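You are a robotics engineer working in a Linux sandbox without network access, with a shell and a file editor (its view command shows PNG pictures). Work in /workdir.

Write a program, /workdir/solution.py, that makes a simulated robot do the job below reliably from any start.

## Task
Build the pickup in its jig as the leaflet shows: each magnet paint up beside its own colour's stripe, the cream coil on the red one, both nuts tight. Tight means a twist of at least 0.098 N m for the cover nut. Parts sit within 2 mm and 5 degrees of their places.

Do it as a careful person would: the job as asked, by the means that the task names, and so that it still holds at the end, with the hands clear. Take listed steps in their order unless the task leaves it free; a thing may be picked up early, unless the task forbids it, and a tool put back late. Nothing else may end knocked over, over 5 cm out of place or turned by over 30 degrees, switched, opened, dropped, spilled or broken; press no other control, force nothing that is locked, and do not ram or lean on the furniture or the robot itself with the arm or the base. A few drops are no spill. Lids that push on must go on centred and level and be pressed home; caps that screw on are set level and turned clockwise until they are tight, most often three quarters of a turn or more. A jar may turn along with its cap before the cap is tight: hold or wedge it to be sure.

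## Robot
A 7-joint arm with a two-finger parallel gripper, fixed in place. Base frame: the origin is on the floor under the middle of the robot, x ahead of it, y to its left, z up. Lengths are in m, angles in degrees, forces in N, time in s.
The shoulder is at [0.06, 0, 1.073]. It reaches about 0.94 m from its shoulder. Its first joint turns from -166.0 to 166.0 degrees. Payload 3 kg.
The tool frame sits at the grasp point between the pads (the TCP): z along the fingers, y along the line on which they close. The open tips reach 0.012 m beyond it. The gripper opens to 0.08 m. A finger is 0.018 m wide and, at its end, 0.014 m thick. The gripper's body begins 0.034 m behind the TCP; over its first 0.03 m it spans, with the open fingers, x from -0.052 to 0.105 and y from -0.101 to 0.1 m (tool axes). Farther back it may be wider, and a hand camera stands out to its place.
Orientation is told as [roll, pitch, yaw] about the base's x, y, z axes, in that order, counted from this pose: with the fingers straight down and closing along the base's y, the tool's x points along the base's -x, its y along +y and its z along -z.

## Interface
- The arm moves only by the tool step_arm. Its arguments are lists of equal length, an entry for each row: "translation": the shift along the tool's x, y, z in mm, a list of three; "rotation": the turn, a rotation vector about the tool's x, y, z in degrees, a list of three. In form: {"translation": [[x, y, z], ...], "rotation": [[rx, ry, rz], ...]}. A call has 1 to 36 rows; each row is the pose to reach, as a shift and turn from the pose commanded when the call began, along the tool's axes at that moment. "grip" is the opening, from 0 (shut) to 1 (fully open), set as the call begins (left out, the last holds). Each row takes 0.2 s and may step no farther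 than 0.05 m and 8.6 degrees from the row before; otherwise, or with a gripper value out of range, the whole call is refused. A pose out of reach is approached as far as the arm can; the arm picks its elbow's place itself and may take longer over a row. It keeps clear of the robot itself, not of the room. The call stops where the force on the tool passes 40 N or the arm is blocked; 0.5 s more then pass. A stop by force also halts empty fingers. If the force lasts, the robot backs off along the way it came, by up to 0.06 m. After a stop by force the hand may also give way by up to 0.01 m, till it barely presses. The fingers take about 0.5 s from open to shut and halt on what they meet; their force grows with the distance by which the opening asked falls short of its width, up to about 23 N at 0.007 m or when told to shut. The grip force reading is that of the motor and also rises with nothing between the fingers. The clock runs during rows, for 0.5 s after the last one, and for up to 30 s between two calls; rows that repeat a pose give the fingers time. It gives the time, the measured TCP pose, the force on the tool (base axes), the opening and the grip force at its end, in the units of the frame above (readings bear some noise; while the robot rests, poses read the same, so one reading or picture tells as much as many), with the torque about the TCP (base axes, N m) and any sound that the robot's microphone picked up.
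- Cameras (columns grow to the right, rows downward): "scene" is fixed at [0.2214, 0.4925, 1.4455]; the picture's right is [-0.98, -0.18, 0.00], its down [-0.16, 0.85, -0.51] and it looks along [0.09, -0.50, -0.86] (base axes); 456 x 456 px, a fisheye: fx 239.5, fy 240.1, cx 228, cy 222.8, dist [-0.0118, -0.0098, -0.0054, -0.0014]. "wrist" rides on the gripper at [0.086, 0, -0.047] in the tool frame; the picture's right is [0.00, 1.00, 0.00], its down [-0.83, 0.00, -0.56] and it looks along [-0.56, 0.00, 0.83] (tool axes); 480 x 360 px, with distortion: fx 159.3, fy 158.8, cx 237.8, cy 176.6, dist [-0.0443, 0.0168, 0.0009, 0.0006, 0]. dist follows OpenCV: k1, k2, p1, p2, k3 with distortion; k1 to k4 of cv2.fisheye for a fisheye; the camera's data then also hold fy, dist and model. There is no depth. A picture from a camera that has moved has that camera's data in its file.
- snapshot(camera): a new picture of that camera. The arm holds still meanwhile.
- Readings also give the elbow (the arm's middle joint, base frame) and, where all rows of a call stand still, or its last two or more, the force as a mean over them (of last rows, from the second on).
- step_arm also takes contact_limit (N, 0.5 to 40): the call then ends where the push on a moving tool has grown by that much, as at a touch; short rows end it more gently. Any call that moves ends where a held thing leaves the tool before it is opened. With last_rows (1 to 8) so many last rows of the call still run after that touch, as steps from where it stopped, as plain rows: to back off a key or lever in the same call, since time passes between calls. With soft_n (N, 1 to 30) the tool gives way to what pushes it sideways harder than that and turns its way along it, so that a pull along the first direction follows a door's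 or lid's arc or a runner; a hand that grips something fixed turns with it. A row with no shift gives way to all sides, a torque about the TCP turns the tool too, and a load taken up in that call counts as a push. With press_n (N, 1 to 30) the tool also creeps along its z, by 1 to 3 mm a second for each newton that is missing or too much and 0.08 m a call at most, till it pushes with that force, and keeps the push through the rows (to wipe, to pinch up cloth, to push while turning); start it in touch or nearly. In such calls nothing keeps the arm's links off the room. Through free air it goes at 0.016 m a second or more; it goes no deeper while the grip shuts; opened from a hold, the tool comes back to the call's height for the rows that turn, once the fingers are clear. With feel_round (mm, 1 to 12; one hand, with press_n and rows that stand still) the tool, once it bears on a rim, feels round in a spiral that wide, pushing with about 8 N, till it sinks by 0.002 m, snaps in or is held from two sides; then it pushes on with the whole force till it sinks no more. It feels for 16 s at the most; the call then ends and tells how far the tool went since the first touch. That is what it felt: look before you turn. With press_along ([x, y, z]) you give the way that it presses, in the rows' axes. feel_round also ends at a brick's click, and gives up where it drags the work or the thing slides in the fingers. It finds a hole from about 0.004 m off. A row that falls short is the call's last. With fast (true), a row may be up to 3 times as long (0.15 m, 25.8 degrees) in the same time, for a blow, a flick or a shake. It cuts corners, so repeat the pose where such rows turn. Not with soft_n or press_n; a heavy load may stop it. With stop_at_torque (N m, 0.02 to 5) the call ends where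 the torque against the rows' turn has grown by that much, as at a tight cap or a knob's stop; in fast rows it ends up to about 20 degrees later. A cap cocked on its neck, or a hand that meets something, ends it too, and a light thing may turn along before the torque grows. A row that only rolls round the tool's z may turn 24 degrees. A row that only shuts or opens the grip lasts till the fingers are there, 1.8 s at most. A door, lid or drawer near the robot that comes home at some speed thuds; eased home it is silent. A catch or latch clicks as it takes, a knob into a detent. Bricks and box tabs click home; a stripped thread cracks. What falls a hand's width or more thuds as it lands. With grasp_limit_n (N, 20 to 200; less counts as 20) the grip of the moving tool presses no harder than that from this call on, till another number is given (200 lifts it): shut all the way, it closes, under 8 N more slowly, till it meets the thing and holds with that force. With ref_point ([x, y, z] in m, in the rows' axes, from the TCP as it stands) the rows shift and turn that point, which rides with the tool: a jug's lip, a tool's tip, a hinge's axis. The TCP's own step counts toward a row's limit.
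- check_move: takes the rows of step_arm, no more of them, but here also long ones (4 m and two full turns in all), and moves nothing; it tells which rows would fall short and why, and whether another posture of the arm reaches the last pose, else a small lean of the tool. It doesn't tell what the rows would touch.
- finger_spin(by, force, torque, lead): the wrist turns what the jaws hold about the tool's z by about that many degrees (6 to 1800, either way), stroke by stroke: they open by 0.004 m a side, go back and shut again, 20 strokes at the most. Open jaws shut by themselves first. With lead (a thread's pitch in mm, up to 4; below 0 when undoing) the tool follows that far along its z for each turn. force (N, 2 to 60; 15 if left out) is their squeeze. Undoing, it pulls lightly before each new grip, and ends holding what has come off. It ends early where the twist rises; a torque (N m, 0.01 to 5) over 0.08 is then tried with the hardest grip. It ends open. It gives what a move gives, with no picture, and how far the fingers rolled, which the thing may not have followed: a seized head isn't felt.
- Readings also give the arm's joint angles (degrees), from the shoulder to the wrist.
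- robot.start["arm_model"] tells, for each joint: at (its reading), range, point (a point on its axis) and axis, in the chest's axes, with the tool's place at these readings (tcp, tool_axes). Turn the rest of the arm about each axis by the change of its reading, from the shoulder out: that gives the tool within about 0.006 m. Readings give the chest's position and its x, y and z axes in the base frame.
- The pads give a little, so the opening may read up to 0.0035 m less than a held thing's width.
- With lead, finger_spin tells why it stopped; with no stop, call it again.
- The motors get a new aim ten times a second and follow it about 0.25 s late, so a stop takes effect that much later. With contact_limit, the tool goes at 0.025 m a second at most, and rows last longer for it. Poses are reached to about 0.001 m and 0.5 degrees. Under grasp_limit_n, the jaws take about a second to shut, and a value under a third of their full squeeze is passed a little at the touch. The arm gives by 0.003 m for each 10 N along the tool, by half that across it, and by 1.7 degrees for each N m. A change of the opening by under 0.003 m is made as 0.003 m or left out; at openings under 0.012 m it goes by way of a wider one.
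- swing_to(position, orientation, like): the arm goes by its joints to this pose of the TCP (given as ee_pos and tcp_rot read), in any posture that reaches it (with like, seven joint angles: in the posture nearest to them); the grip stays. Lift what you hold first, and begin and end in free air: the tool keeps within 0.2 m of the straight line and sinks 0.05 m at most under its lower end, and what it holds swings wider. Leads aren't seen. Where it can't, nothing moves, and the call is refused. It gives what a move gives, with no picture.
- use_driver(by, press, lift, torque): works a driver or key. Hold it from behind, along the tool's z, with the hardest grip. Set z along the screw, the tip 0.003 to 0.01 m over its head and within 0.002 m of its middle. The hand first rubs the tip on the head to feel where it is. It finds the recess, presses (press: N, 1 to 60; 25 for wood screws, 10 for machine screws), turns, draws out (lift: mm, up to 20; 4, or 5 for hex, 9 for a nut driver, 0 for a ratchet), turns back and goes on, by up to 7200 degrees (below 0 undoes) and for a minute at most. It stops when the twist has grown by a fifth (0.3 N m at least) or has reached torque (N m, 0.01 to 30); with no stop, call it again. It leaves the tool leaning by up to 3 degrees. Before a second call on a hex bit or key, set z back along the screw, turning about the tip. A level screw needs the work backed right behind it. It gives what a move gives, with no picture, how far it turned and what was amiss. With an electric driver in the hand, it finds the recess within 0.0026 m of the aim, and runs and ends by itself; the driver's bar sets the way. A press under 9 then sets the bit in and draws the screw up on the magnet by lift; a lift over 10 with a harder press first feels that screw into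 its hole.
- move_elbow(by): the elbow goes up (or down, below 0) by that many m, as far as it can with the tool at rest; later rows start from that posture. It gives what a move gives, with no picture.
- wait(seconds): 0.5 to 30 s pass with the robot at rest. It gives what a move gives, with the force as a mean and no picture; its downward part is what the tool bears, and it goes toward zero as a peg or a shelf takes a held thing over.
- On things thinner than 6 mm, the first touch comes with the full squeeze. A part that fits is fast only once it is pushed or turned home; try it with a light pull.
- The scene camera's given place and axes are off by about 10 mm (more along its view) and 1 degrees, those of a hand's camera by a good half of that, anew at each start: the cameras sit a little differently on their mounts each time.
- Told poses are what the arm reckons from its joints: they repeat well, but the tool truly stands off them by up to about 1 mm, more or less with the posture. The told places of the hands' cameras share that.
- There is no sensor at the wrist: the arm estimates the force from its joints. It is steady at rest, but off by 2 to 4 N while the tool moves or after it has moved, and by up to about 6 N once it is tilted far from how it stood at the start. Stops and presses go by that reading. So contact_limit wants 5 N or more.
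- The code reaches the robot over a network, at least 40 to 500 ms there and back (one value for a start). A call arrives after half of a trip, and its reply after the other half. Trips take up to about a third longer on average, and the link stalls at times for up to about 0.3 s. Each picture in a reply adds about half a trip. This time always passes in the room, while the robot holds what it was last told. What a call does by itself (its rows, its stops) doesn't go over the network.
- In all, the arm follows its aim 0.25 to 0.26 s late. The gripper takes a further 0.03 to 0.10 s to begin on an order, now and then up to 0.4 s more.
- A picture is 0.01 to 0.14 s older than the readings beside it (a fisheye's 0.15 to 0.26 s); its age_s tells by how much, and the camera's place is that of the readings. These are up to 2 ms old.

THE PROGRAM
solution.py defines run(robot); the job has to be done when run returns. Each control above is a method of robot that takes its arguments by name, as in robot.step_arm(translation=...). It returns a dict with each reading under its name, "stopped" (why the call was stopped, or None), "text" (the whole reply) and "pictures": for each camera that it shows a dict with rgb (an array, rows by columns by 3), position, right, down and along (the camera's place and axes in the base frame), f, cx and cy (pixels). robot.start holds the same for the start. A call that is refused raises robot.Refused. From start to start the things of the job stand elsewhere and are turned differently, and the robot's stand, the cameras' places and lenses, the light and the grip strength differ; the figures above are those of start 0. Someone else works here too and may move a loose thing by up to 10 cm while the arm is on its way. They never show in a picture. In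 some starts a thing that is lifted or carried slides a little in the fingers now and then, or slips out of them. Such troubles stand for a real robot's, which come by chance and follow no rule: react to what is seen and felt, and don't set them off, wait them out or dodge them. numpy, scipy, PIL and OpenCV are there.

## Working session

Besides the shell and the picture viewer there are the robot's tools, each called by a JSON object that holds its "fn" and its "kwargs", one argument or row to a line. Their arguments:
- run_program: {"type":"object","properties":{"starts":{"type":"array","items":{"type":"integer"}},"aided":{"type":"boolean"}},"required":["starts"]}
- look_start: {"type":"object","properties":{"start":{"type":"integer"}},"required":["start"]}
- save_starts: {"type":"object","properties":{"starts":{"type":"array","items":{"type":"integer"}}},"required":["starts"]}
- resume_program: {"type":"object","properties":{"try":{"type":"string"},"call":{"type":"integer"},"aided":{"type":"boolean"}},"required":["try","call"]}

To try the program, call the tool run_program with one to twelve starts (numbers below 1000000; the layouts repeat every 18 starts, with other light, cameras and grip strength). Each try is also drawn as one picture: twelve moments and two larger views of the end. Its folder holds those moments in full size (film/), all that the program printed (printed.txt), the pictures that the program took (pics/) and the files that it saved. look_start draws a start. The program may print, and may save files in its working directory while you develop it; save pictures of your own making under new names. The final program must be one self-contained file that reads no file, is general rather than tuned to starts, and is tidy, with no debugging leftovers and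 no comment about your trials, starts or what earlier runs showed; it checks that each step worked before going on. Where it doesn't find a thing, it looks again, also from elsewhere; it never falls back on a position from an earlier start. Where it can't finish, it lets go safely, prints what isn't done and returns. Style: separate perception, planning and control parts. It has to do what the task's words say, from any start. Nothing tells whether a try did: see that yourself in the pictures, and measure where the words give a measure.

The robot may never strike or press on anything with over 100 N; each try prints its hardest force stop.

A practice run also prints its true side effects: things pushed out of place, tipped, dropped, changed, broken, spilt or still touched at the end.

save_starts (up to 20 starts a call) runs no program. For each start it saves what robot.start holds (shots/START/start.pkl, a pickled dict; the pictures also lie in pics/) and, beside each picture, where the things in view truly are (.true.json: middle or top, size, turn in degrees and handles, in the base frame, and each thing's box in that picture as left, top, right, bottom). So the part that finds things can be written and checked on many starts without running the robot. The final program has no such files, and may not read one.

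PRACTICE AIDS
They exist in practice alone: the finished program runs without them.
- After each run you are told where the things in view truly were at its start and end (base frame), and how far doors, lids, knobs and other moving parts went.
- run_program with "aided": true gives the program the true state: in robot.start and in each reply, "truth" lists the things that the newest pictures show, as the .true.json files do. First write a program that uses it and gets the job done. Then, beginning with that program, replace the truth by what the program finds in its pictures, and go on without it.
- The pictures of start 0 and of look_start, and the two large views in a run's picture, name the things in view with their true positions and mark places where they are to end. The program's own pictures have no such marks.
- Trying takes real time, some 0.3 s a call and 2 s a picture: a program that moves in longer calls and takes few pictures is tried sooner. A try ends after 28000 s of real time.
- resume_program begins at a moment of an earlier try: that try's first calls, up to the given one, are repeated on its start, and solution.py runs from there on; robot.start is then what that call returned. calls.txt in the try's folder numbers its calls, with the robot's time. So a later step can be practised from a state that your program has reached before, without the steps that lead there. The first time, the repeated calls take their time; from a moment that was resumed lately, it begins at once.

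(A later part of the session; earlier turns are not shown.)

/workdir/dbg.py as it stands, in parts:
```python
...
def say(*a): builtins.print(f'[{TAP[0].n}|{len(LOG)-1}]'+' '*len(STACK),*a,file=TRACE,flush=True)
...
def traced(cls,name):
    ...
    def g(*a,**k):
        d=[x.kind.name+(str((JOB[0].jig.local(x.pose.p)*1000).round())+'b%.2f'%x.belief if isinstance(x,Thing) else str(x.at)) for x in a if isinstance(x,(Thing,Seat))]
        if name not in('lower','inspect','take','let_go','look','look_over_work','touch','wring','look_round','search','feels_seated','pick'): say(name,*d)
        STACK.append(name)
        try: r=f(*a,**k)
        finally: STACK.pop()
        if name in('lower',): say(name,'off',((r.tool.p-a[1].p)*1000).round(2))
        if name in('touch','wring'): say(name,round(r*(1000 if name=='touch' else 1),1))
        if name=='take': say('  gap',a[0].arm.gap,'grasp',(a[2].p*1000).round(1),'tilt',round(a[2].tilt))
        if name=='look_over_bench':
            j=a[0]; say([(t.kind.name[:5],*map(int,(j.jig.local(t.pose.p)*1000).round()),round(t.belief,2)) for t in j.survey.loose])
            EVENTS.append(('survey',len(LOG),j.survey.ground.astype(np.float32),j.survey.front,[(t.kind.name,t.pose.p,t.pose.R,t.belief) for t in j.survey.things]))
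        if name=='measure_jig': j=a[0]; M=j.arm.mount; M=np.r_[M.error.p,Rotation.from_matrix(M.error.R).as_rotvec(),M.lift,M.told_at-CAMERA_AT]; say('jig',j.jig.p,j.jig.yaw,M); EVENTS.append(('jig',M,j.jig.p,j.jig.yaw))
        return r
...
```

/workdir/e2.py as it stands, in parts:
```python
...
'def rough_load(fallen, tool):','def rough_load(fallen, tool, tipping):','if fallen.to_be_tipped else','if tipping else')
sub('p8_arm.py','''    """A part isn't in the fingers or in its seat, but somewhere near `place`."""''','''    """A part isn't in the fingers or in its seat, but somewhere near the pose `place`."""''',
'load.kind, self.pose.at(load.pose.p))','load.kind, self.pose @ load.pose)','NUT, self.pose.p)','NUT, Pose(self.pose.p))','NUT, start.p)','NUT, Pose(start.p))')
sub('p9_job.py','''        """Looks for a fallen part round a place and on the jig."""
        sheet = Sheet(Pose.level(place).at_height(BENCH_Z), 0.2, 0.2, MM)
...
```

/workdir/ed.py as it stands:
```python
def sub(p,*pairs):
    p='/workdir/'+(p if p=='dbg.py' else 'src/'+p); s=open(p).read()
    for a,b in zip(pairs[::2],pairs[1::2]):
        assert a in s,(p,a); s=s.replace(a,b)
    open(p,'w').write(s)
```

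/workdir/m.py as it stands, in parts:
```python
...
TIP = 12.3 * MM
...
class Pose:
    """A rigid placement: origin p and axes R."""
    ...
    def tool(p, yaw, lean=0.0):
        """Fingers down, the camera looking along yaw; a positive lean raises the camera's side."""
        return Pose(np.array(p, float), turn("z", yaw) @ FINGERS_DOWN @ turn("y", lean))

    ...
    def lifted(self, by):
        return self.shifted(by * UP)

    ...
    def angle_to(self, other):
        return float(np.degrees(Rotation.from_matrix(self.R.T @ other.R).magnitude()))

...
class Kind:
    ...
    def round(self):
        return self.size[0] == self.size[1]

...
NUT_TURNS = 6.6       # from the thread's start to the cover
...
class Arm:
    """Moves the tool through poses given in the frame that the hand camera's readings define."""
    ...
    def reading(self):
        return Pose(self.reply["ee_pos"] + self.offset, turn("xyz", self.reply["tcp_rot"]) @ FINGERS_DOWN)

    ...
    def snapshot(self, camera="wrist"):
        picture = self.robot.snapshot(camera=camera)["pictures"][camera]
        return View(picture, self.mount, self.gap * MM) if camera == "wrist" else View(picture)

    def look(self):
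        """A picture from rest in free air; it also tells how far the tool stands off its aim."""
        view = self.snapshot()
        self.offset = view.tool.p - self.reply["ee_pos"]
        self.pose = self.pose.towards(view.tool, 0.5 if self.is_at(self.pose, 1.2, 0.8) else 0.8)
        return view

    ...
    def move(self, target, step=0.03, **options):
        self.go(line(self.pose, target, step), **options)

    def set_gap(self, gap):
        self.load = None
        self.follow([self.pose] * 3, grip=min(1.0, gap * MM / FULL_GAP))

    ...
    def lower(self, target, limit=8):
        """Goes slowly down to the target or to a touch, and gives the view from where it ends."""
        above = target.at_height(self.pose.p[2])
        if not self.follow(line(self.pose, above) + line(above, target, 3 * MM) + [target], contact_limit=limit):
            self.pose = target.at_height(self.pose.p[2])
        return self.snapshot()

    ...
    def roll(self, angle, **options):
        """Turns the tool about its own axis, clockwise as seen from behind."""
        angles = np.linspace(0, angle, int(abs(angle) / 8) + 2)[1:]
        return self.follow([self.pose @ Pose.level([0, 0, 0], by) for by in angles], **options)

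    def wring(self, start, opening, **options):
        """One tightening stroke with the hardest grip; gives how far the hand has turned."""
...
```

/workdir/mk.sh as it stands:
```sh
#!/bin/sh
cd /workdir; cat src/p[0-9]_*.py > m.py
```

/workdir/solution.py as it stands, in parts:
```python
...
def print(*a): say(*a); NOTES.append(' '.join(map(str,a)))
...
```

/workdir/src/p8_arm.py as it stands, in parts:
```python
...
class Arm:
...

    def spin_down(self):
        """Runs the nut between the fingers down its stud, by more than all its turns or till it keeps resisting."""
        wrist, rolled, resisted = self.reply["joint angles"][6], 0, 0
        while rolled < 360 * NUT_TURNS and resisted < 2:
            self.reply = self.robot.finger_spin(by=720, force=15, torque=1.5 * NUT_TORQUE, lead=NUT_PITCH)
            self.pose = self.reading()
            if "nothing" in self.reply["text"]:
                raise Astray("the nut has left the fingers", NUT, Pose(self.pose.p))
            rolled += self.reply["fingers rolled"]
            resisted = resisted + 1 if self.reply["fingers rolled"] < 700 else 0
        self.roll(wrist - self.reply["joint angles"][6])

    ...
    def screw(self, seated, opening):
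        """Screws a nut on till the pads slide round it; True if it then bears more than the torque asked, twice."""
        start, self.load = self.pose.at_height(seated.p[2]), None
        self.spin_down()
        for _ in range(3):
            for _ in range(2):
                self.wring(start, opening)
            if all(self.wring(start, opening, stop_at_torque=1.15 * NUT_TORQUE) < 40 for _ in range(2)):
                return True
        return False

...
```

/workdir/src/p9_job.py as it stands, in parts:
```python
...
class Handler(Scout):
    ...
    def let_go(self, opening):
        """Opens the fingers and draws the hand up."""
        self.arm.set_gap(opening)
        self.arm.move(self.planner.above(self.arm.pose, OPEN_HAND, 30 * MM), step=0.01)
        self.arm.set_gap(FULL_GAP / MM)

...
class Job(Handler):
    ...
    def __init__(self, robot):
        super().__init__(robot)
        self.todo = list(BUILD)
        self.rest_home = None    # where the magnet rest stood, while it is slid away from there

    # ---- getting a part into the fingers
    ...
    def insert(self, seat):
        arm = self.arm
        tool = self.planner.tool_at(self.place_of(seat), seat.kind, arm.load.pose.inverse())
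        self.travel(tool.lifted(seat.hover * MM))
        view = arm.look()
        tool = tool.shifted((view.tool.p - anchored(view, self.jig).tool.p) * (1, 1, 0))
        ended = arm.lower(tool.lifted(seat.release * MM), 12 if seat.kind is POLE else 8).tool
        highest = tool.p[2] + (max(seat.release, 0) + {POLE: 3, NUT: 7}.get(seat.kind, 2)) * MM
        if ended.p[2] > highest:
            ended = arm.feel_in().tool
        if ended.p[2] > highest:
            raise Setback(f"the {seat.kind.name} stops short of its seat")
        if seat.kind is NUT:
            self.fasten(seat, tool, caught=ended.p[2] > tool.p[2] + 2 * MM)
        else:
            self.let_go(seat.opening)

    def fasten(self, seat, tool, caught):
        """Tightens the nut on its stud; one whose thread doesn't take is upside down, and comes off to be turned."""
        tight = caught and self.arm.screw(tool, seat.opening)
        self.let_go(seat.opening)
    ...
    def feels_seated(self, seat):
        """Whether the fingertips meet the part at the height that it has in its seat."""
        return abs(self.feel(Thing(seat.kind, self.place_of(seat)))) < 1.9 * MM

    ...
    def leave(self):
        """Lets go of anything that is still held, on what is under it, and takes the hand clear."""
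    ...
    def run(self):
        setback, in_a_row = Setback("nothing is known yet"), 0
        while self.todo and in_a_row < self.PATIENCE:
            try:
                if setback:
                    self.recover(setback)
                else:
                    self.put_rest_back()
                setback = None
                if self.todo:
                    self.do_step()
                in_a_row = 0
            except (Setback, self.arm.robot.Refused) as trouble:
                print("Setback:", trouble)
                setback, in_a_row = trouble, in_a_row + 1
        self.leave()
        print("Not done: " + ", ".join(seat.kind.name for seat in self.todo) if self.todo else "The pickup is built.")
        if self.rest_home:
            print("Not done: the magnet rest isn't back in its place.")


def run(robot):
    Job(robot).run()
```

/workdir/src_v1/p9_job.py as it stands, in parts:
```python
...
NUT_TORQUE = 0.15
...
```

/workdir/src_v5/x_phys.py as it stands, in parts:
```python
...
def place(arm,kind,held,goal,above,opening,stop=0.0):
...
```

```bash
cd /workdir; cat fs.py | head -30; for s in 1053 1058 1063 1069 1072 1077; do echo $s $(grep -o "touch [-0-9.]*" runs/043_start$s/trace.txt | cut -d' ' -f2 | tr '\n' ' ') "| wring" $(grep -o "wring [-0-9.]*" runs/043_start$s/trace.txt | cut -d' ' -f2 | tr '\n' ' '); grep "jig \[" runs/043_start$s/trace.txt | cut -c1-200; done; grep -n -A45 "SLIP at" runs/043_start1063/trace.txt | tail -75 | cut -c1-210
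```

```text
from lg import *
import os
def searches(kinds=None,pat='runs/0[2-9]*'):
    for d in sorted(glob.glob(pat)):
        if not os.path.exists(d+'/log.pkl'): continue
        try: r=Run('/workdir/'+d)
        except Exception: continue
        for e in r.ev:
            if e[0]=='find' and (kinds is None or e[3] in kinds) and len(e)>8 and r.jig and any(x[0]=='survey' and x[1]<=e[1] for x in r.ev): yield r,e
def rebuild(r,e):
    S=survey_of(r,e[1]); S.things=[Thing(KINDS[n],Pose(p,R),b) for n,p,R,b,_ in e[5]]; S.built=[t for t,x in zip(S.things,e[5]) if x[4]]
    i=e[1]-1; work=[]; views=[]
    if 'search' not in r.log[i]['tag']: return None
    while r.log[i]['tag'].endswith('search/look_over_work'): work.insert(0,i); i-=1
    while r.log[i]['tag'].endswith('search/look_round'): views.insert(0,i); i-=1
    rec=m.Record([r.view(i) for i in range(e[7]-4,e[7])],[])
    X=Search(S,Sheet(Pose.level(e[4]),0.2,0.2,MM),[r.view(i) for i in views],[r.view(i) for i in work],rec)
    tr=[t for p in r.log[e[1]-10:e[1]+2] for t in p['truth'] or [] if t['name']==NAME[KINDS[e[3]]]]
    return X,tr,views+work
_so=survey_of
def survey_of(r,i):
    S=_so(r,i); S.ground=S.ground.astype(float).round(6)
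    if int(r.dir.split('/')[-1][:3])<32: S.ground=np.where(S.sheet.y[:,None]>0.14,m.ndimage.maximum_filter1d(S.ground,13),S.ground)
    return S
def rated(X,kind,f):
    (b,),(s,)=X.shown(kind.skin(),f.middle.p[None],f.middle.R[None]); return 'borne %d spoken %d rate %d'%(b,s,X.rate(kind,f.middle.p[None],f.middle.R[None])[0])
1053 -1.8 0.6 0.2 0.4 0.1 0.2 0.3 0.4 0.1 0.2 0.2 0.3 0.1 0.1 0.1 0.1 0.1 -0.0 0.3 | wring 90.0 90.0 1.6 1.3 90.0 90.0 0.9 2.4
[27|13]  jig [0.3889 0.5782 0.752 ] -44.883342977313646 [ 0.0022 -0.0008 -0.0095 -0.0002  0.0042 -0.0056 -0.0006 -0.0003  0.0001 -0.0002]
1058 -0.6 0.5 0.5 0.3 0.2 0.6 0.2 0.4 0.4 0.4 0.4 0.4 0.2 0.3 0.5 0.4 0.4 0.4 0.4 | wring 90.0 90.0 1.8 1.6 90.0 90.0 0.5 1.9
[27|13]  jig [0.6847 0.2842 0.752 ] -90.10725954574058 [ 0.0036  0.0005 -0.017   0.006  -0.0009  0.005   0.0005 -0.0021  0.      0.0022]
1063 -0.6 0.6 0.7 0.4 0.4 0.4 0.6 0.7 0.5 0.6 0.7 0.5 0.7 0.3 0.5 0.6 0.6 0.5 0.5 | wring 90.0 90.0 3.6 2.0 90.0 90.0 1.2 1.5
[27|13]  jig [0.3528 0.4713 0.752 ] -45.056426694745625 [ 0.0055 -0.0008  0.0008 -0.0036  0.0044  0.0055  0.0004 -0.0002  0.0001 -0.0004]
1069 -0.9 0.8 0.4 0.4 0.5 0.5 1.3 0.4 0.5 0.5 0.6 0.6 0.5 0.5 0.4 0.6 0.0 0.5 0.3 0.4 | wring 90.0 90.0 21.8 90.0 90.0 90.0 5.9 4.8 90.0 90.0 1.4 1.9
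[30|14]  jig [0.3532 0.5439 0.752 ] -45.082326919656 [ 0.0001  0.0063 -0.0043  0.0044 -0.0018 -0.0001  0.0004 -0.0003  0.     -0.0003]
1072 -1.2 0.5 0.4 0.4 0.5 0.5 0.2 0.3 0.3 0.5 0.3 0.6 0.2 0.3 0.2 0.4 0.3 0.4 0.5 | wring 90.0 90.0 1.2 1.9 90.0 90.0 1.3 1.3
[27|13]  jig [0.5821 0.2859 0.752 ] -89.97388867354636 [-0.0003  0.0021  0.0084 -0.0034  0.0059 -0.0085  0.0003 -0.0003 -0.     -0.0002]
1077 -0.5 0.4 0.0 0.0 0.3 0.2 0.1 0.4 0.2 0.2 0.3 0.2 0.3 0.5 0.2 0.3 0.1 0.3 -0.0 | wring 90.0 90.0 90.0 90.0 90.0 45.0 90.0 90.0 1.7 3.1 90.0 90.0 2.6 7.6
[27|13]  jig [0.4931 0.4024 0.752 ] -45.041958767625545 [-0.0026 -0.0023 -0.0029 -0.0004 -0.0032  0.001   0.0001 -0.0005  0.0001 -0.0003]
136-[392|157]  lower off [ 0.17 -0.23  0.36]
137-[399|158]      ! step_arm stopped in row 10: the force on the tool changed by as much as was ask F [-0.9, 0.8, 1.7] gap 0.0 []
138-[400|159]   lower off [-0.06  0.54  3.8 ]
139-[400|159]  touch 0.6
140-[412|163] tick_off pole piece(-36, 12.8, 8)
141-[412|163] fetch pole piece(-36, -12.8, 8)
142-[412|163]  visit pole piece[-162. -185.  -12.]b2.44
143-[414|164]      seen pole piece 1 shown 0.92 moved [-0.   1.1] 0.0 | true [-0.7  0.2  0. ]  tilt 0
144-[416|165]       seen pole piece 2 shown 0.87 moved [ 0.3 -0.3] 0.0 | true [-1.   0.6  0. ]  tilt 0
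145-[419|166]    lower off [ 0.66 -0.05  0.23]
146-[421|167]     gap 8.399999999999999 grasp [ 0.   0.  25.3] tilt 0
147-[422|167] insert pole piece(-36, -12.8, 8)
148-[424|168]    held pole piece [-1.4 -0.2  0.1] tilt 1 vs 0 
149-[426|169]     held pole piece [-0.8  0.1  0.2] tilt 1 vs 0 
150-[426|169]  lower off [0.28 0.5  0.19]
151-[433|170]      ! step_arm stopped in row 10: the force on the tool changed by as much as was ask F [-1.3, 1.3, 1.1] gap 0.0 []
152-[434|171]   lower off [0.42 1.09 3.91]
153-[434|171]  touch 0.7
154-[446|175] tick_off pole piece(-36, -12.8, 8)
155-[446|175] fetch pole piece(-18, 12.8, 8)
156-[446|175]  visit pole piece[-369.   54.  -12.]b2.44
157-[448|176]      seen pole piece 1 shown 0.93 moved [-0.8  0.4] 0.0 | true [-0.5  0.9  0. ]  tilt 0
158-[450|177]       seen pole piece 2 shown 0.90 moved [ 0.4 -0.1] 0.0 | true [-0.9  1.   0. ]  tilt 0
159-[453|178]    lower off [-0.4   0.36 -0.01]
160-[455|179]     gap 8.399999999999999 grasp [ 0.   0.  25.3] tilt 0
161-[456|179] insert pole piece(-18, 12.8, 8)
162-[458|180]    held pole piece [-1.5 -0.3  0.4] tilt 0 vs 0 
163-[460|181]     held pole piece [-1.2 -0.4 -0.2] tilt 0 vs 0 
--
363:[898|325]  SLIP at [304. 151.  64.] from [306. 153.  15.] dt 1.3 rows 19
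364-[898|325]    ! step_arm stopped in row 4: the held thing left the tool; the commanded pose is  F [-1.6, 1.6, 0.1] gap 0.0 []
365-[898|325] Setback: the nut has slipped from the fingers
366-[898|325] recover
367-[901|325]  retrieve
368-[913|331]      FOUND nut [307. 153.  -7.] upright z [-0.02  0.    1.  ] bench True down False | true [-0.4  0.8 -0.2] tilt 0 yaw -87
369-[913|331]   visit nut[307. 153. -12.]b3.00
370-[915|332]       seen nut 1 shown 1.00 moved [-0.5 -0.5] 0.0 | true [ 0.1  1.3 -0.5]  tilt 0
371-[915|332]  look_over_bench
372-[915|332]   straighten_arm
373-[962|353]  [('magne', -221, 33, -12, 1.86), ('nut', 306, 152, -12, 1.99)]
374-[962|353] fetch nut(61.0, 0, 25)
375-[962|353]  visit nut[306. 152. -12.]b1.99
376-[964|354]      seen nut 1 shown 1.00 moved [-0.1 -0.4] 0.0 | true [-0.   1.3 -0.5]  tilt 0
377-[966|355]       seen nut 2 shown 0.97 moved [0.1 0.1] 0.0 | true [-0.1  1.2 -0.5]  tilt 0
378-[969|356]    lower off [-0.02 -0.14 -0.11]
379-[971|357]     gap 14.8 grasp [ 0.   0.  16.3] tilt 0
380-[972|357] insert nut(61.0, 0, 25)
381-[974|358]    held nut [-1.8 -0.2  5.4] tilt 2 vs 0 
382-[975|358]     ! step_arm stopped in row 5: the force on the tool changed by as much as was aske F [-0.2, 0.7, 1.2] gap 0.0146 []
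383-[976|359]     held nut [-0.8 -0.2  5.6] tilt 0 vs 0 
384-[976|359]  lower off [-0.43 -0.3  10.05]
385-[976|359]  feel_in
386-[977|359]     ! step_arm stopped in row 3: it sank and bears again, or is held from two sides;  F [-0.6, 0.8, -0.9] gap 0.0146 ['the tool went since the first touch: [-0.0006, -0.0008, 0.0]']
387-[978|360]     held nut [-1.8 -0.3  5.6] tilt 0 vs 1 
388-[978|360] Setback: the nut stops short of its seat
389-[978|360] recover
390-[979|360]  set_down
391-[981|361]     held nut [-0.4  0.6  5.9] tilt 1 vs 0 
392-[982|361]      ! step_arm stopped in row 5: the force on the tool changed by as much as was aske F [-0.4, 1.7, 1.0] gap 0.0146 []
393-[983|362]      held nut [-0.4  1.2  5.3] tilt 1 vs 0 
394-[983|362]   lower off [-0.5  -0.5   6.31]
395-[986|362]  look_over_bench
396-[986|362]   straighten_arm
397-[1033|383]  [('magne', -221, 33, -12, 1.84), ('nut', 150, 0, -12, 2.07)]
398-[1033|383] fetch nut(61.0, 0, 25)
399-[1033|383]  visit nut[150.   0. -12.]b2.07
400-[1035|384]      seen nut 1 shown 1.00 moved [ 0.1 -0.5] 0.0
401-[1037|385]       seen nut 2 shown 0.94 moved [ 0.1 -0. ] 0.0 | true [-1.1  1.3 -0.5]  tilt 0
402-[1040|386]    lower off [-0.31 -0.37  0.46]
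403-[1042|387]     gap 14.8 grasp [ 0.   0.  16.3] tilt 0
404-[1043|387] insert nut(61.0, 0, 25)
405-[1045|388]    held nut [-1.3  0.2 -0.3] tilt 0 vs 0 
406-[1046|388]     ! step_arm stopped in row 5: the force on the tool changed by as much as was aske F [-0.8, 0.6, 1.8] gap 0.0148 []
407-[1047|389]     held nut [-1.5 -0.5 -0. ] tilt 0 vs 0 
408-[1047|389]  lower off [0.12 0.02 9.48]
```

```bash
cd /workdir && grep -A32 "insert nut(-61" runs/043_start1077/trace.txt | cut -c1-260; grep -A22 "insert nut(-61" runs/043_start1069/trace.txt | cut -c1-260; for d in runs/03[158]_*; do echo $d $(grep -o "wring [-0-9.]*" $d/trace.txt | cut -d' ' -f2 | tr '\n' ' '); done
```

```text
[719|264] insert nut(-61.0, 0, 25)
[722|265]     ! step_arm stopped in row 7: the force on the tool changed by as much as was aske F [1.2, 0.8, 1.2] gap 0.0152 []
[723|266]  lower off [-0.25  0.23  4.55]
[723|266]  screw
[724|266]     ! finger_spin  F [1.9, 0.7, 0.1] gap 0.025 ['fingers rolled: 720.0', 'strokes: 5']
[725|266]     ! finger_spin  F [1.6, 1.3, -0.2] gap 0.025 ['fingers rolled: 720.0', 'strokes: 5']
[726|266]     ! finger_spin  F [0.9, -0.1, -1.2] gap 0.025 ['fingers rolled: 720.0', 'strokes: 5']
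[727|266]     ! finger_spin  F [1.4, 0.6, -0.4] gap 0.025 ['fingers rolled: 720.0', 'strokes: 8']
[732|266]   wring 90.0
[736|266]   wring 90.0
[740|266]   wring 90.0
[744|266]   wring 90.0
[748|266]   wring 90.0
[751|266]      ! step_arm stopped in row 7: the torque grew by the amount asked; the commanded p F [1.0, -0.5, 0.0] gap 0.0152 []
[752|266]   wring 45.0
[756|266]   wring 90.0
[760|266]   wring 90.0
[763|266]      ! step_arm stopped in row 2: the torque grew by the amount asked; the commanded p F [1.7, 0.2, -0.9] gap 0.015 []
[764|266]   wring 1.7
[767|266]      ! step_arm stopped in row 2: the torque grew by the amount asked; the commanded p F [1.8, -0.5, 0.5] gap 0.015 []
[768|266]   wring 3.1
[775|267]      ! step_arm stopped in row 10: the force on the tool changed by as much as was ask F [1.1, 0.5, 1.7] gap 0.0 []
[776|268]   lower off [0.46 0.4  3.48]
[776|268]  touch 0.3
[788|272] tick_off nut(-61.0, 0, 25)
[788|272] fetch nut(61.0, 0, 25)
[788|272]  visit nut[129. 169. -12.]b2.01
[790|273]      seen nut 1 shown 0.80 moved [-0.5 -0.2] 0.0 | true [ 0.6 -0.3 -0.5]  tilt 0
[792|274]       seen nut 2 shown 0.82 moved [0.6 0.2] 0.0 | true [ 0.  -0.5 -0.5]  tilt 0
[795|275]    lower off [ 0.34  0.03 -0.21]
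[797|276]     gap 15.2 grasp [ 0.   0.  16.3] tilt 0
[798|276] insert nut(61.0, 0, 25)
[800|277]    held nut [0.3 0.8 0.1] tilt 0 vs 0 
[793|288] insert nut(-61.0, 0, 25)
[796|289]     ! step_arm stopped in row 7: the force on the tool changed by as much as was aske F [0.9, 0.2, 0.0] gap 0.0151 []
[797|290]  lower off [-0.04 -0.28  3.79]
[797|290]  screw
[798|290]     ! finger_spin  F [2.2, 0.1, -0.5] gap 0.0252 ['fingers rolled: 720.0', 'strokes: 5']
[799|290]     ! finger_spin  F [1.9, 0.5, -1.1] gap 0.0252 ['fingers rolled: 720.0', 'strokes: 5']
[800|290]     ! finger_spin  F [-0.2, -0.5, 0.0] gap 0.0252 ['fingers rolled: 720.0', 'strokes: 5']
[801|290]     ! finger_spin the twist at the wrist rose to the torque asked for F [1.8, -0.3, -0.8] gap 0.0252 ['fingers rolled: 12.0', 'strokes: 2', 'stopped: the twist at the wrist rose to the torque asked for']
[802|290]     ! finger_spin the twist at the wrist rose to the torque asked for F [0.6, -0.6, 1.1] gap 0.0252 ['fingers rolled: 2.0', 'strokes: 2', 'stopped: the twist at the wrist rose to the torque asked for']
[807|290]   wring 90.0
[811|290]   wring 90.0
[814|290]      ! step_arm stopped in row 5: the torque grew by the amount asked; the commanded p F [1.3, -2.4, 1.0] gap 0.0151 []
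[815|290]   wring 21.8
[819|290]   wring 90.0
[823|290]   wring 90.0
[827|290]   wring 90.0
[830|290]      ! step_arm stopped in row 3: the torque grew by the amount asked; the commanded p F [1.2, -1.2, -0.9] gap 0.0151 []
[831|290]   wring 5.9
[834|290]      ! step_arm stopped in row 2: the torque grew by the amount asked; the commanded p F [0.5, -0.4, -0.4] gap 0.0151 []
[835|290]   wring 4.8
[842|291]      ! step_arm stopped in row 10: the force on the tool changed by as much as was ask F [0.3, -1.3, 2.9] gap 0.0 []
[843|292]   lower off [0.33 0.08 3.47]
[843|292]  touch 0.3
runs/031_start1023 0 0 1 0 0 1
runs/031_start1024 0 0 1 0 0 1
runs/031_start1025 0 0 1 0 0 1
runs/031_start1027 0 0 1 0 0 1
runs/031_start1033 0 0 1 0 0 1
runs/031_start1036 0 0 1 0 0 1
runs/035_start1044 90.0 90.0 2.9 31.8 90.0 90.0 4.3 2.4
runs/035_start1046 90.0 90.0 1.7 1.2 90.0 90.0 0.8 1.9
runs/035_start1047 90.0 90.0 0.8 1.5 90.0 90.0 5.9 2.8
runs/035_start1049 90.0 90.0 4.0 2.0 90.0 90.0 0.6 1.2
runs/035_start1050 90.0 90.0 5.5 0.5 90.0 90.0 1.2 2.2
runs/035_start1052 90.0 90.0 1.2 1.8 90.0 90.0 0.6 2.2
runs/038_start1048 90.0 90.0 0.3 1.4 90.0 90.0 14.0 18.5
runs/038_start1053 90.0 90.0 0.3 4.1
runs/038_start1055 90.0 90.0 0.4 1.5 90.0 90.0 1.3 0.9
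runs/038_start1056 90.0 90.0 2.7 0.3 90.0 90.0 0.6 1.2
runs/038_start1057 90.0 90.0 1.0 1.0 90.0 90.0 0.4 1.3
runs/038_start1058
```

```bash
cd /workdir && sed -n 805,822p runs/043_start1069/calls.txt | cut -c1-200; cat src/x_nut.py; cat res.py; cat at.py
```

```text
805 1589.5 s step_arm
806 1592.7 s step_arm
807 1594.2 s step_arm
808 1597.5 s step_arm
809 1599.2 s step_arm
810 1602.6 s step_arm
811 1604.3 s step_arm
812 1607.8 s step_arm
813 1609.5 s step_arm
814 1611.7 s step_arm
815 1613.4 s step_arm
816 1615.1 s step_arm
817 1616.8 s step_arm
818 1620.9 s step_arm
819 1622.5 s step_arm
820 1625.9 s step_arm
821 1627.6 s step_arm
822 1630.9 s step_arm
def run(robot):
    global JIGP
    np.set_printoptions(suppress=True, precision=4, linewidth=200)
    robot = Tap(robot); arm = Arm(robot)
    arm.mount=MOUNT; JIGP=jig=Pose.level([0.4242,0.4735,0.7525],-44.5)
    try:
        v=arm.look(); cover,met=fit_pose([v],cover_outline,jig.lifted(0.009),(3,3,1,0,0,3)); print('cover',jig.local(cover.p)*1000,cover.yaw,met)
        for c,x in (([0.703,0.417,0.74],61),([0.742,0.382,0.74],-61)):
            h=pick(arm,NUT,Pose.level(c),0,4,28,45)
            goal=cover@Pose.level([x*MM,0,16.6*MM]); t=Pose.tool(goal.p,jig.yaw+90)
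            place(arm,NUT,h,Pose(goal.p,t.R@h.R),16,None,0)
            for k in range(4):
                r=robot.finger_spin(by=720,force=15,torque=0.13,lead=0.7); arm.reply=r; arm.aim=arm.reading()
                print(r['text'].split('joint angles')[0][:900].replace('\n',' | ')); print([l for l in r['text'].split('\n')][-3:])
                v=arm.look(); print('tool z',v.tool.p[2]); show(None,['cover nut'])
                if 'twist' in r['text'] or r['stopped']: break
            arm.move(arm.pose.lifted(0.04)); setgap(arm,80); arm.look(); show(None,['cover nut'])
    finally: dump()
def restore(j,path,upto):
    log,ev=pickle.load(open(path+'/log.pkl','rb')); KINDS={k.name:k for k in globals().values() if isinstance(k,Kind)}
    e=[e for e in ev if e[0]=='jig'][-1]; j.arm.mount=e[1]; j.jig=Pose.level(e[2],e[3])
    f=[e for e in ev if e[0]=='find' and log[e[1]-1]['call']<=upto][-1]; sv=[e for e in ev if e[0]=='survey' and e[1]<=f[1]][-1]
    def view(i):
        p=dict(log[i])
        if isinstance(p['rgb'],tuple): p['rgb']=np.fromfile(path+'/pics.bin',np.uint8,p['rgb'][1],offset=p['rgb'][0])
        p['rgb']=cv2.imdecode(p['rgb'],1); return View(p,j.arm.mount,p['gap'])
    S=Survey.__new__(Survey); S.sheet=Sheet(bench_frame(j.jig),0.51,0.30,1.5*MM); S.ground,S.front=sv[2].astype(float).round(6),sv[3]; S.things=[]; S.built=j.built
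    for n,p,R,b,built in f[5]:
        t=Thing(KINDS[n],Pose(p,R),b); S.things.append(t)
        if built: j.built.append(t); j.todo.remove(min((s for s in j.todo if s.kind is t.kind),key=lambda s:flat_distance(j.jig.at(np.array(s.at)*MM),p)))
    j.survey=S; j.planner=Planner(S,j.arm.snags); j.record=_Record([view(i) for i in range(f[7]-4,f[7])],[])
    return KINDS[f[3]],Pose(f[8][0],f[8][1]) if f[8] else Pose(f[4])
GO_ON=False; SNAGS=lambda j:[]
def run(robot):
    np.set_printoptions(suppress=True, precision=4, linewidth=200)
    TAP[0]=Tap(robot); j=JOB[0]=Job(TAP[0])
    try:
        kind,place=restore(j,*RESUME); j.arm.look(); j.arm.look()
        j.arm.snags+=SNAGS(j); j.retrieve(kind,place)
        if GO_ON: j.run()
    except Exception: traceback.print_exc(file=TRACE)
    finally:
        EVENTS.append(('jig',j.arm.mount,j.jig.p,j.jig.yaw)); PICS.close(); pickle.dump((LOG,EVENTS),open('log.pkl','wb'))
RESUME=('/workdir/runs/031_start1025',1056)
GO_ON=True
_restore=restore
def restore(*a):
    k,p=_restore(*a); return k,Pose(p.p,turn('yz',(90,TOPYAW)))
TOPYAW=224
```

```bash
cd /workdir && cat > src/x_tq.py <<'E'
def run(robot):
    arm=Arm(robot); start=arm.reading()
    def tq(): return round(arm.reply['wrist_torque'][2],3)
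    for rep in range(3):
        arm.move(start); t0=tq(); arm.set_gap(0); out=[t0,'shut',tq(),arm.reply['grip_force'],round(arm.gap,1),'|']
        for k in range(14):
            arm.roll(6); out.append(tq())
        arm.set_gap(26); out+=['open',tq()]
        print(*out)
    for rep in range(6):
        arm.move(start); t0=tq(); arm.set_gap(0); t1=tq(); arm.roll(90,stop_at_torque=0.113); t2=tq(); a=start.angle_to(arm.pose); arm.set_gap(26)
        print(t0,t1,t2,round(a),tq())
E
sh mk.sh; cat m.py src/x_tq.py > solution.py
```

```text
(no output)
```

{"fn": "resume_program", "kwargs": {
  "try": "043_start1069",
  "call": 803,
  "aided": true
}}

```text
start 1069: the program ran to its end; ended at 1693 s after 75 calls; force stops 0; side effects: none; picture: runs/044_start1069/film.png
truly, at the start (base frame, m): baseplate middle [0.231, 0.439, 0.758], turned 56.0 degrees; red magnet middle [0.207, 0.725, 0.757], turned -68.0 degrees; cream coil middle [0.503, 0.233, 0.747], turned 100.0 degrees; blue magnet middle [0.257, 0.746, 0.757], turned -68.0 degrees; black coil middle [0.333, 0.378, 0.747], turned -21.0 degrees; pole piece middle [0.073, 0.72, 0.75], turned -104.0 degrees; pole piece middle [0.185, 0.825, 0.75], turned 97.0 degrees; pole piece middle [0.239, 0.352, 0.75], turned -28.0 degrees; pole piece middle [0.332, 0.544, 0.762], turned -40.0 degrees; pole piece middle [0.018, 0.64, 0.75], turned 105.0 degrees; pickup cover middle [0.524, 0.421, 0.748], turned -64.0 degrees; pole holder middle [0.147, 0.628, 0.748], turned -45.0 degrees
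truly, at the end (base frame, m): baseplate middle [0.352, 0.544, 0.77], turned 135.0 degrees; cream coil middle [0.343, 0.535, 0.767], turned -45.0 degrees; black coil middle [0.362, 0.553, 0.767], turned -45.0 degrees; pole piece middle [0.331, 0.547, 0.77], turned -102.0 degrees; pole piece middle [0.388, 0.527, 0.77], turned 52.0 degrees; pole piece middle [0.362, 0.553, 0.77], turned 3.0 degrees; pole piece middle [0.318, 0.56, 0.77], turned -56.0 degrees; pole piece middle [0.357, 0.522, 0.77], turned 124.0 degrees; pole piece middle [0.369, 0.51, 0.77], turned 169.0 degrees; pole piece middle [0.349, 0.565, 0.77], turned 70.0 degrees; pole piece middle [0.344, 0.535, 0.77], turned 90.0 degrees; pole piece middle [0.336, 0.578, 0.77], turned -37.0 degrees; pole piece middle [0.375, 0.54, 0.77], turned 144.0 degrees; pickup cover middle [0.352, 0.544, 0.769], turned -45.0 degrees; cover nut middle [0.309, 0.587, 0.783], turned -19.0 degrees; pole holder middle [0.147, 0.628, 0.748], turned -45.0 degrees
-0.07 shut -0.09 22.9 15.1 | -0.13 -0.11 -0.02 0.04 -0.03 -0.11 -0.05 0.06 0.02 -0.03 -0.07 0.02 0.22 0.1 open -0.02
-0.2 shut -0.2 23.0 15.1 | -0.23 -0.2 0.02 -0.11 -0.07 -0.17 -0.16 -0.04 -0.03 -0.03 -0.02 -0.07 0.06 0.08 open 0.01
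-0.09 shut -0.08 23.0 15.1 | -0.03 -0.01 -0.02 -0.01 -0.03 -0.04 -0.01 0.04 -0.05 -0.08 -0.18 -0.08 -0.01 -0.04 open -0.14
-0.03 -0.05 -0.07 31 -0.01
-0.08 -0.07 -0.09 16 -0.03
-0.14 -0.16 -0.16 13 -0.11
-0.13 -0.17 -0.29 2 -0.26
-0.09 -0.09 -0.13 8 -0.1
-0.12 -0.11 -0.14 12 -0.08
```

```bash
cd /workdir && cat > src/x_tq.py <<'E'
def run(robot):
    arm=Arm(robot); start=arm.reading()
    def tq(): return round(arm.reply['wrist_torque'][2],3)
    for rep in range(5):
        arm.move(start); arm.set_gap(0); arm.roll(40); out=[tq()]
        for s in (0.5,2): arm.reply=robot.wait(seconds=s); out.append(tq())
        arm.set_gap(26); out+=['open',tq()]
        print(*out)
    for shut in (0,26):
      for T in (0.06,0.09,0.113,0.14,0.18,0.25):
        out=[]
        for rep in range(5):
            arm.move(start); arm.set_gap(shut); arm.roll(90,stop_at_torque=T); out.append(round(start.angle_to(arm.pose))); arm.set_gap(26)
        print('gap',shut,'T',T,out)
    for T in (0.1,0.147,0.2,0.3,0.5):
        out=[]
        for rep in range(3):
            arm.move(start); r=arm.reply=robot.finger_spin(by=180,force=15,torque=T); arm.pose=arm.reading(); out.append((r['fingers rolled'],r['strokes'],(r['stopped'] or '')[:40]))
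        print('spin',T,out)
E
sh mk.sh; cat m.py src/x_tq.py > solution.py
```

```text
(no output)
```

{"fn": "resume_program", "kwargs": {
  "try": "043_start1069",
  "call": 803,
  "aided": true
}}

```text
start 1069: the program crashed; ended at 2274 s after 287 calls; force stops 0; side effects: none; picture: runs/045_start1069/film.png
truly, at the start (base frame, m): baseplate middle [0.231, 0.439, 0.758], turned 56.0 degrees; red magnet middle [0.207, 0.725, 0.757], turned -68.0 degrees; cream coil middle [0.503, 0.233, 0.747], turned 100.0 degrees; blue magnet middle [0.257, 0.746, 0.757], turned -68.0 degrees; black coil middle [0.333, 0.378, 0.747], turned -21.0 degrees; pole piece middle [0.073, 0.72, 0.75], turned -104.0 degrees; pole piece middle [0.185, 0.825, 0.75], turned 97.0 degrees; pole piece middle [0.239, 0.352, 0.75], turned -28.0 degrees; pole piece middle [0.332, 0.544, 0.762], turned -40.0 degrees; pole piece middle [0.018, 0.64, 0.75], turned 105.0 degrees; pickup cover middle [0.524, 0.421, 0.748], turned -64.0 degrees; pole holder middle [0.147, 0.628, 0.748], turned -45.0 degrees
truly, at the end (base frame, m): baseplate middle [0.352, 0.543, 0.77], turned 135.0 degrees; pole piece middle [0.387, 0.526, 0.77], turned 53.0 degrees; pole piece middle [0.362, 0.552, 0.77], turned 1.0 degrees; pole piece middle [0.318, 0.56, 0.77], turned -57.0 degrees; pole piece middle [0.349, 0.565, 0.77], turned 67.0 degrees; pole piece middle [0.375, 0.539, 0.77], turned 144.0 degrees; pickup cover middle [0.352, 0.543, 0.769], turned -46.0 degrees; cover nut middle [0.31, 0.586, 0.783], turned -25.0 degrees; pole holder middle [0.147, 0.628, 0.748], turned -45.0 degrees; magnet rest middle [0.232, 0.735, 0.747], turned -68.0 degrees; pickup leaflet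 middle [0.489, 0.827, 0.873], turned -34.0 degrees; burnt valve middle [0.587, 0.28, 0.786], turned -45.0 degrees; valve holder middle [0.587, 0.28, 0.75], turned -41.0 degrees
0.0 -0.06 -0.08 open -0.09
-0.06 -0.11 -0.11 open -0.13
0.08 0.03 0.06 open 0.07
-0.05 -0.04 -0.01 open -0.02
-0.12 -0.12 -0.12 open -0.07
gap 0 T 0.06 [2, 1, 3, 2, 5]
gap 0 T 0.09 [7, 7, 6, 6, 8]
gap 0 T 0.113 [8, 6, 7, 6, 7]
gap 0 T 0.14 [10, 11, 79, 19, 12]
gap 0 T 0.18 [48, 10, 83, 82, 15]
gap 0 T 0.25 [90, 90, 52, 23, 82]
gap 26 T 0.06 [90, 29, 5, 90, 10]
gap 26 T 0.09 [90, 25, 90, 16, 56]
gap 26 T 0.113 [90, 90, 90, 90, 90]
gap 26 T 0.14 [90, 90, 90, 90, 90]
gap 26 T 0.18 [90, 90, 90, 90, 90]
gap 26 T 0.25 [90, 90, 90, 90, 90]
spin 0.1 [(18.0, 2, 'the twist at the wrist rose to the torqu'), (17.0, 2, 'the twist at the wrist rose to the torqu'), (18.0, 2, 'the twist at the wrist rose to the torqu')]
spin 0.147 [(48.0, 2, 'the twist at the wrist rose to the torqu'), (180.0, 3, ''), (180.0, 2, '')]
Traceback (most recent call last):
  File "solution.py", line 2352, in run
    arm.move(start); r=arm.reply=robot.finger_spin(by=180,force=15,torque=T); arm.pose=arm.reading(); out.append((r['fingers rolled'],r['strokes'],(r['stopped'] or '')[:40]))
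    ~~~~~~~~^^^^^^^
  File "solution.py", line 1678, in move
    self.go(line(self.pose, target, step), **options)
    ~~~~~~~^^^^^^^^^^^^^^^^^^^^^^^^^^^^^^^^^^^^^^^^^^
  File "solution.py", line 1675, in go
    raise Setback(self.reply["stopped"] or "the arm fell short of its aim")
<run_path>.Setback: the arm fell short of its aim
```

```bash
cd /workdir && tail -3 runs/043_start1069/calls.txt; cat > src/x_tq.py <<'E'
def run(robot):
    arm=Arm(robot)
    def nuts():
        r=robot.snapshot(camera='wrist'); return [(t['centre'],t['yaw']) for t in r['truth'] if t['name']=='cover nut']
    arm.look(); print(nuts())
    p=np.array([0.309,0.587,0.777+0.004+TIP]); tool=Pose.tool(p,135)
    arm.move(tool.lifted(0.05)); arm.look(); arm.look(); print(nuts()); arm.set_gap(28); arm.lower(tool)
    for k in range(3): print(arm.wring(tool,28), arm.reply['grip_force'])
    print(arm.wring(tool,28,stop_at_torque=0.113))
    arm.move(tool.lifted(0.05)); arm.set_gap(80); print(nuts())
E
sh mk.sh; cat m.py src/x_tq.py > solution.py
```

```text
913 1941.9 s step_arm
914 1943.4 s step_arm
915 1945.8 s step_arm
```

{"fn": "resume_program", "kwargs": {
  "try": "043_start1069",
  "call": 914,
  "aided": true
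}}

```text
start 1069: the program ran to its end; ended at 1996 s after 28 calls; force stops 0; side effects: none; picture: runs/046_start1069/film.png
truly, at the start (base frame, m): baseplate middle [0.231, 0.439, 0.758], turned 56.0 degrees; red magnet middle [0.207, 0.725, 0.757], turned -68.0 degrees; cream coil middle [0.503, 0.233, 0.747], turned 100.0 degrees; blue magnet middle [0.257, 0.746, 0.757], turned -68.0 degrees; black coil middle [0.333, 0.378, 0.747], turned -21.0 degrees; pole piece middle [0.073, 0.72, 0.75], turned -104.0 degrees; pole piece middle [0.185, 0.825, 0.75], turned 97.0 degrees; pole piece middle [0.239, 0.352, 0.75], turned -28.0 degrees; pole piece middle [0.332, 0.544, 0.762], turned -40.0 degrees; pole piece middle [0.018, 0.64, 0.75], turned 105.0 degrees; pickup cover middle [0.524, 0.421, 0.748], turned -64.0 degrees; pole holder middle [0.147, 0.628, 0.748], turned -45.0 degrees
truly, at the end (base frame, m): baseplate middle [0.352, 0.543, 0.77], turned 135.0 degrees; cream coil middle [0.343, 0.534, 0.767], turned -44.0 degrees; black coil middle [0.361, 0.553, 0.767], turned -44.0 degrees; pole piece middle [0.33, 0.547, 0.77], turned -101.0 degrees; pole piece middle [0.387, 0.528, 0.77], turned 48.0 degrees; pole piece middle [0.361, 0.553, 0.77], turned 6.0 degrees; pole piece middle [0.318, 0.56, 0.77], turned -59.0 degrees; pole piece middle [0.356, 0.522, 0.77], turned 124.0 degrees; pole piece middle [0.369, 0.509, 0.77], turned 177.0 degrees; pole piece middle [0.347, 0.565, 0.77], turned 71.0 degrees; pole piece middle [0.343, 0.534, 0.77], turned 91.0 degrees; pole piece middle [0.335, 0.578, 0.77], turned 12.0 degrees; pole piece middle [0.373, 0.54, 0.77], turned 146.0 degrees; pickup cover middle [0.352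, 0.543, 0.769], turned -45.0 degrees; cover nut middle [0.308, 0.586, 0.783], turned -20.0 degrees; cover nut middle [0.395, 0.501, 0.783], turned -74.0 degrees
[([0.309, 0.587, 0.783], -19.0), ([0.395, 0.5, 0.783], -75.0)]
[([0.309, 0.587, 0.783], -19.0), ([0.395, 0.5, 0.783], -75.0)]
90.0 0.1
90.0 0.1
90.0 0.0
4.199999999999994
[([0.308, 0.586, 0.783], -20.0), ([0.395, 0.501, 0.783], -74.0)]
```

```bash
cd /workdir && cp -r src src_v6 && python3 - <<'E'
from ed import sub
sub('p8_arm.py','''    def spin_down(self):
        """Runs the nut between the fingers down its stud, by more than all its turns or till it keeps resisting."""
        wrist, rolled, resisted = self.reply["joint angles"][6], 0, 0
        while rolled < 360 * NUT_TURNS and resisted < 2:''','''    def spin_down(self, turns):
        """Runs the nut between the fingers down its stud, by at least so many turns or till it keeps resisting."""
        wrist, rolled, resisted = self.reply["joint angles"][6], 0, 0
        while rolled < 360 * turns and resisted < 2:''',
'''        self.spin_down()
        for _ in range(3):
            for _ in range(2):
                self.wring(start, opening)
            if all(self.wring(start, opening, stop_at_torque=1.15 * NUT_TORQUE) < 40 for _ in range(2)):
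                return True
        return False''','''        for turns in (NUT_TURNS, 1, 1, 1):
            self.spin_down(turns)
            for _ in range(2):
                self.wring(start, opening)
            if all(self.wring(start, opening, stop_at_torque=1.12 * NUT_TORQUE) < 40 for _ in range(2)):
                return True
            self.move(start)
        return False''')
sub('p9_job.py','''        self.let_go(seat.opening)
        if not tight:
            place''','''        self.let_go(seat.opening)
        if caught and not tight and self.feels_seated(seat):
            self.slack.append(seat)
        elif not tight:
            place''',
'''        self.rest_home = None    # where the magnet rest stood, while it is slid away from there
''','''        self.slack = []          # the seats of nuts that are screwed down but weren't felt to be tight
        self.rest_home = None    # where the magnet rest stood, while it is slid away from there
''',
'''        self.leave()
        print("Not done: " + ", ".join(seat.kind.name for seat in self.todo) if self.todo else "The pickup is built.")
        if self.rest_home:
            print("Not done: the magnet rest isn't back in its place.")
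''','''        self.leave()
        self.report()

    def report(self):
        undone = [f"fitting a {seat.kind.name}" for seat in self.todo] + ["tightening a nut" for _ in self.slack]
        if self.rest_home:
            undone.append("putting the magnet rest back")
        print("Not done: " + ", ".join(undone) if undone else "The pickup is built.")
''')
sub('dbg.py',"say('  gap',a[0].arm.gap,","say('  gap',round(a[0].arm.gap,1),'N',a[0].arm.reply['grip_force'],")
E
sh bld.sh; python3 -c "import solution"; grep -n -B3 -A40 "SLIP at" runs/043_start1058/trace.txt | head -70 | cut -c1-230
```

```text
10-[76|37]    lower off [-0.13  0.6   0.04]
11-[78|38]     gap 8.200000000000001 grasp [ 0.   0.  25.3] tilt 0
12-[79|38]  set_down
13:[80|38]   SLIP at [ -1. -36.  41.] from [ 5. -5. 37.] dt 2.1 rows 16
14-[80|38]     ! step_arm stopped in row 6: the held thing left the tool; the commanded pose is  F [0.0, 0.0, -0.2] gap 0.0 []
15-[80|38] Setback: the pole piece has slipped from the fingers
16-[80|38] recover
17-[83|38]  retrieve
18-[104|48]      NOT FOUND pole piece [(-329, -7, -2, 0), (-258, -38, -2, 0), (-79, -88, -2, 0), (4, -12, 10, 0), (19, -157, -2, 0), (49, -133, -2, 0), (81, -129, -2, 0), (126, 91, -2, 0)]
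19-[104|48]  look_over_bench
20-[104|48]   straighten_arm
21-[151|69]  [('cover', 215, 26, -12, 2.06), ('basep', -170, -181, -12, 1.87), ('cream', 137, -153, -12, 2.06), ('black', 150, -68, -12, 1.91), ('red m', -237, 40, 2, 1.87), ('blue ', -211, 87, 2, 1.84), ('magne', -224, 63, -12, 1
22-[151|69] move_aside pole piece[  5. -10.   0.]b1.95
23-[151|69]  visit pole piece[  5. -10.   0.]b1.95
24-[153|70]      seen pole piece 1 shown 0.79 moved [-0.6  0.8] 0.0 | true [-1. -0.  0.]  tilt 0
25-[155|71]       seen pole piece 2 shown 0.72 moved [0.1 0. ] 0.0 | true [-1.2 -0.1  0. ]  tilt 0
26-[158|72]    lower off [ 0.28 -0.16 -0.02]
27-[160|73]     gap 8.3 grasp [ 0.   0.  25.3] tilt 0
28-[161|73]  set_down
29-[163|74]     held pole piece [ 2.4 -0.1  0.5] tilt 1 vs 0 
30-[164|74]      ! step_arm stopped in row 7: the force on the tool changed by as much as was aske F [0.1, 0.3, 1.0] gap 0.0083 []
31-[165|75]      held pole piece [ 2.7 -0.1  0.1] tilt 0 vs 0 
32-[165|75]   lower off [-0.11 -0.05  0.62]
33-[182|81]  lower off [0.45 0.09 2.64]
34-[182|81] touch -0.6
35-[186|82] fetch baseplate(0, 0, 0)
36-[186|82]  visit baseplate[-170. -181.  -12.]b1.87
37-[188|83]      seen baseplate 1 shown 0.83 moved [ 0.  -0.1] -0.0 | true [-2.  1.  0.] 179.9 tilt 0
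38-[190|84]       seen baseplate 2 shown 0.73 moved [ 0.  -0.1] -0.1 | true [-2.   1.1  0. ] -180.0 tilt 0
39-[193|85]    lower off [-0.17  0.11 -0.07]
40-[195|86]     gap 52.6 grasp [-26.   -0.   19.3] tilt 0
41-[196|86] insert baseplate(0, 0, 0)
42-[198|87]    held baseplate [-0.6  1.9 -0. ] tilt 0 vs 0 yaw -180
43-[200|88]     held baseplate [-0.8  1.5 -0.1] tilt 0 vs 0 yaw -180
44-[200|88]  lower off [-0.26  0.22  0.46]
45-[207|89]      ! step_arm stopped in row 10: the force on the tool changed by as much as was ask F [-0.8, -0.1, 1.3] gap 0.0 []
46-[208|90]   lower off [0.33 0.06 3.66]
47-[208|90]  touch 0.5
48-[220|94]   seated baseplate (array([-0.1,  0.3,  0. ]), 0.2)
49-[220|94] tick_off baseplate(0, 0, 0)
50-[220|94] fetch red magnet(0, -12.8, 2)
51-[220|94]  visit red magnet[-237.   40.    2.]b1.87
52-[222|95]      seen red magnet 1 shown 0.97 moved [-0.5 -1.4] 0.0 | true [-1.3  1.9  0. ] 180.0 tilt 0
53-[222|95]  move_aside red magnet[-236.   39.    2.]b1.87
--
222-[605|231]    lower off [ 0.13  0.39 -0.12]
223-[607|232]     gap 8.3 grasp [ 0.   0.  25.3] tilt 0
224-[608|232] insert pole piece(18, 12.8, 8)
225:[609|232]  SLIP at [ 56. -75.  64.] from [  81. -128.   24.] dt 1.7 rows 11
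226-[609|232]    ! step_arm stopped in row 6: the held thing left the tool; the commanded pose is  F [-0.1, 0.5, -0.2] gap 0.0 []
227-[609|232] Setback: the pole piece has slipped from the fingers
228-[609|232] recover
229-[612|232]  retrieve
230-[633|242]      NOT FOUND pole piece [(-329, -7, -2, 0), (-258, -38, -2, 0), (-37, -15, 18, 0), (-37, 12, 18, 0), (-19, -14, 18, 0), (-19, 12, 18, 0), (-1, -14, 18, 0), (-1, 12, 18, 0), (77, -120, -2, 0)]
231-[633|242]  look_over_bench
232-[633|242]   straighten_arm
233-[680|263]  [('cover', 215, 26, -12, 2.06), ('magne', -225, 64, -12, 1.72), ('nut', 51, 114, -12, 2.07), ('nut', 274, 113, -12, 1.99), ('pole ', 78, -117, -12, 2.57), ('pole ', -343, -108, -12, 2.44), ('pole ', -256, -38, -12, 
234-[680|263] fetch pole piece(18, 12.8, 8)
235-[680|263]  visit pole piece[  78. -117.  -12.]b2.57
236-[682|264]      seen pole piece 1 shown 0.91 moved [-0.4 -0.3] 0.0 | true [-2.2  0.9  0. ]  tilt 0
237-[684|265]       seen pole piece 2 shown 0.87 moved [-0.  -0.1] 0.0 | true [-2.2  1.   0. ]  tilt 0
238-[687|266]    lower off [-0.01  0.42  0.34]
239-[689|267]     gap 8.5 grasp [ 0.   0.  25.3] tilt 0
240-[690|267] insert pole piece(18, 12.8, 8)
241-[692|268]    held pole piece [-0.5  2.1  0.9] tilt 0 vs 0 
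242-[694|269]     held pole piece [-1.   1.6  0.7] tilt 0 vs 0 
243-[694|269]  lower off [ 0.26  0.01 -0.32]
244-[701|270]      ! step_arm stopped in row 10: the force on the tool changed by as much as was ask F [-0.9, -1.9, 0.9] gap 0.0 []
245-[702|271]   lower off [0.71 0.3  3.43]
246-[702|271]  touch 0.2
```

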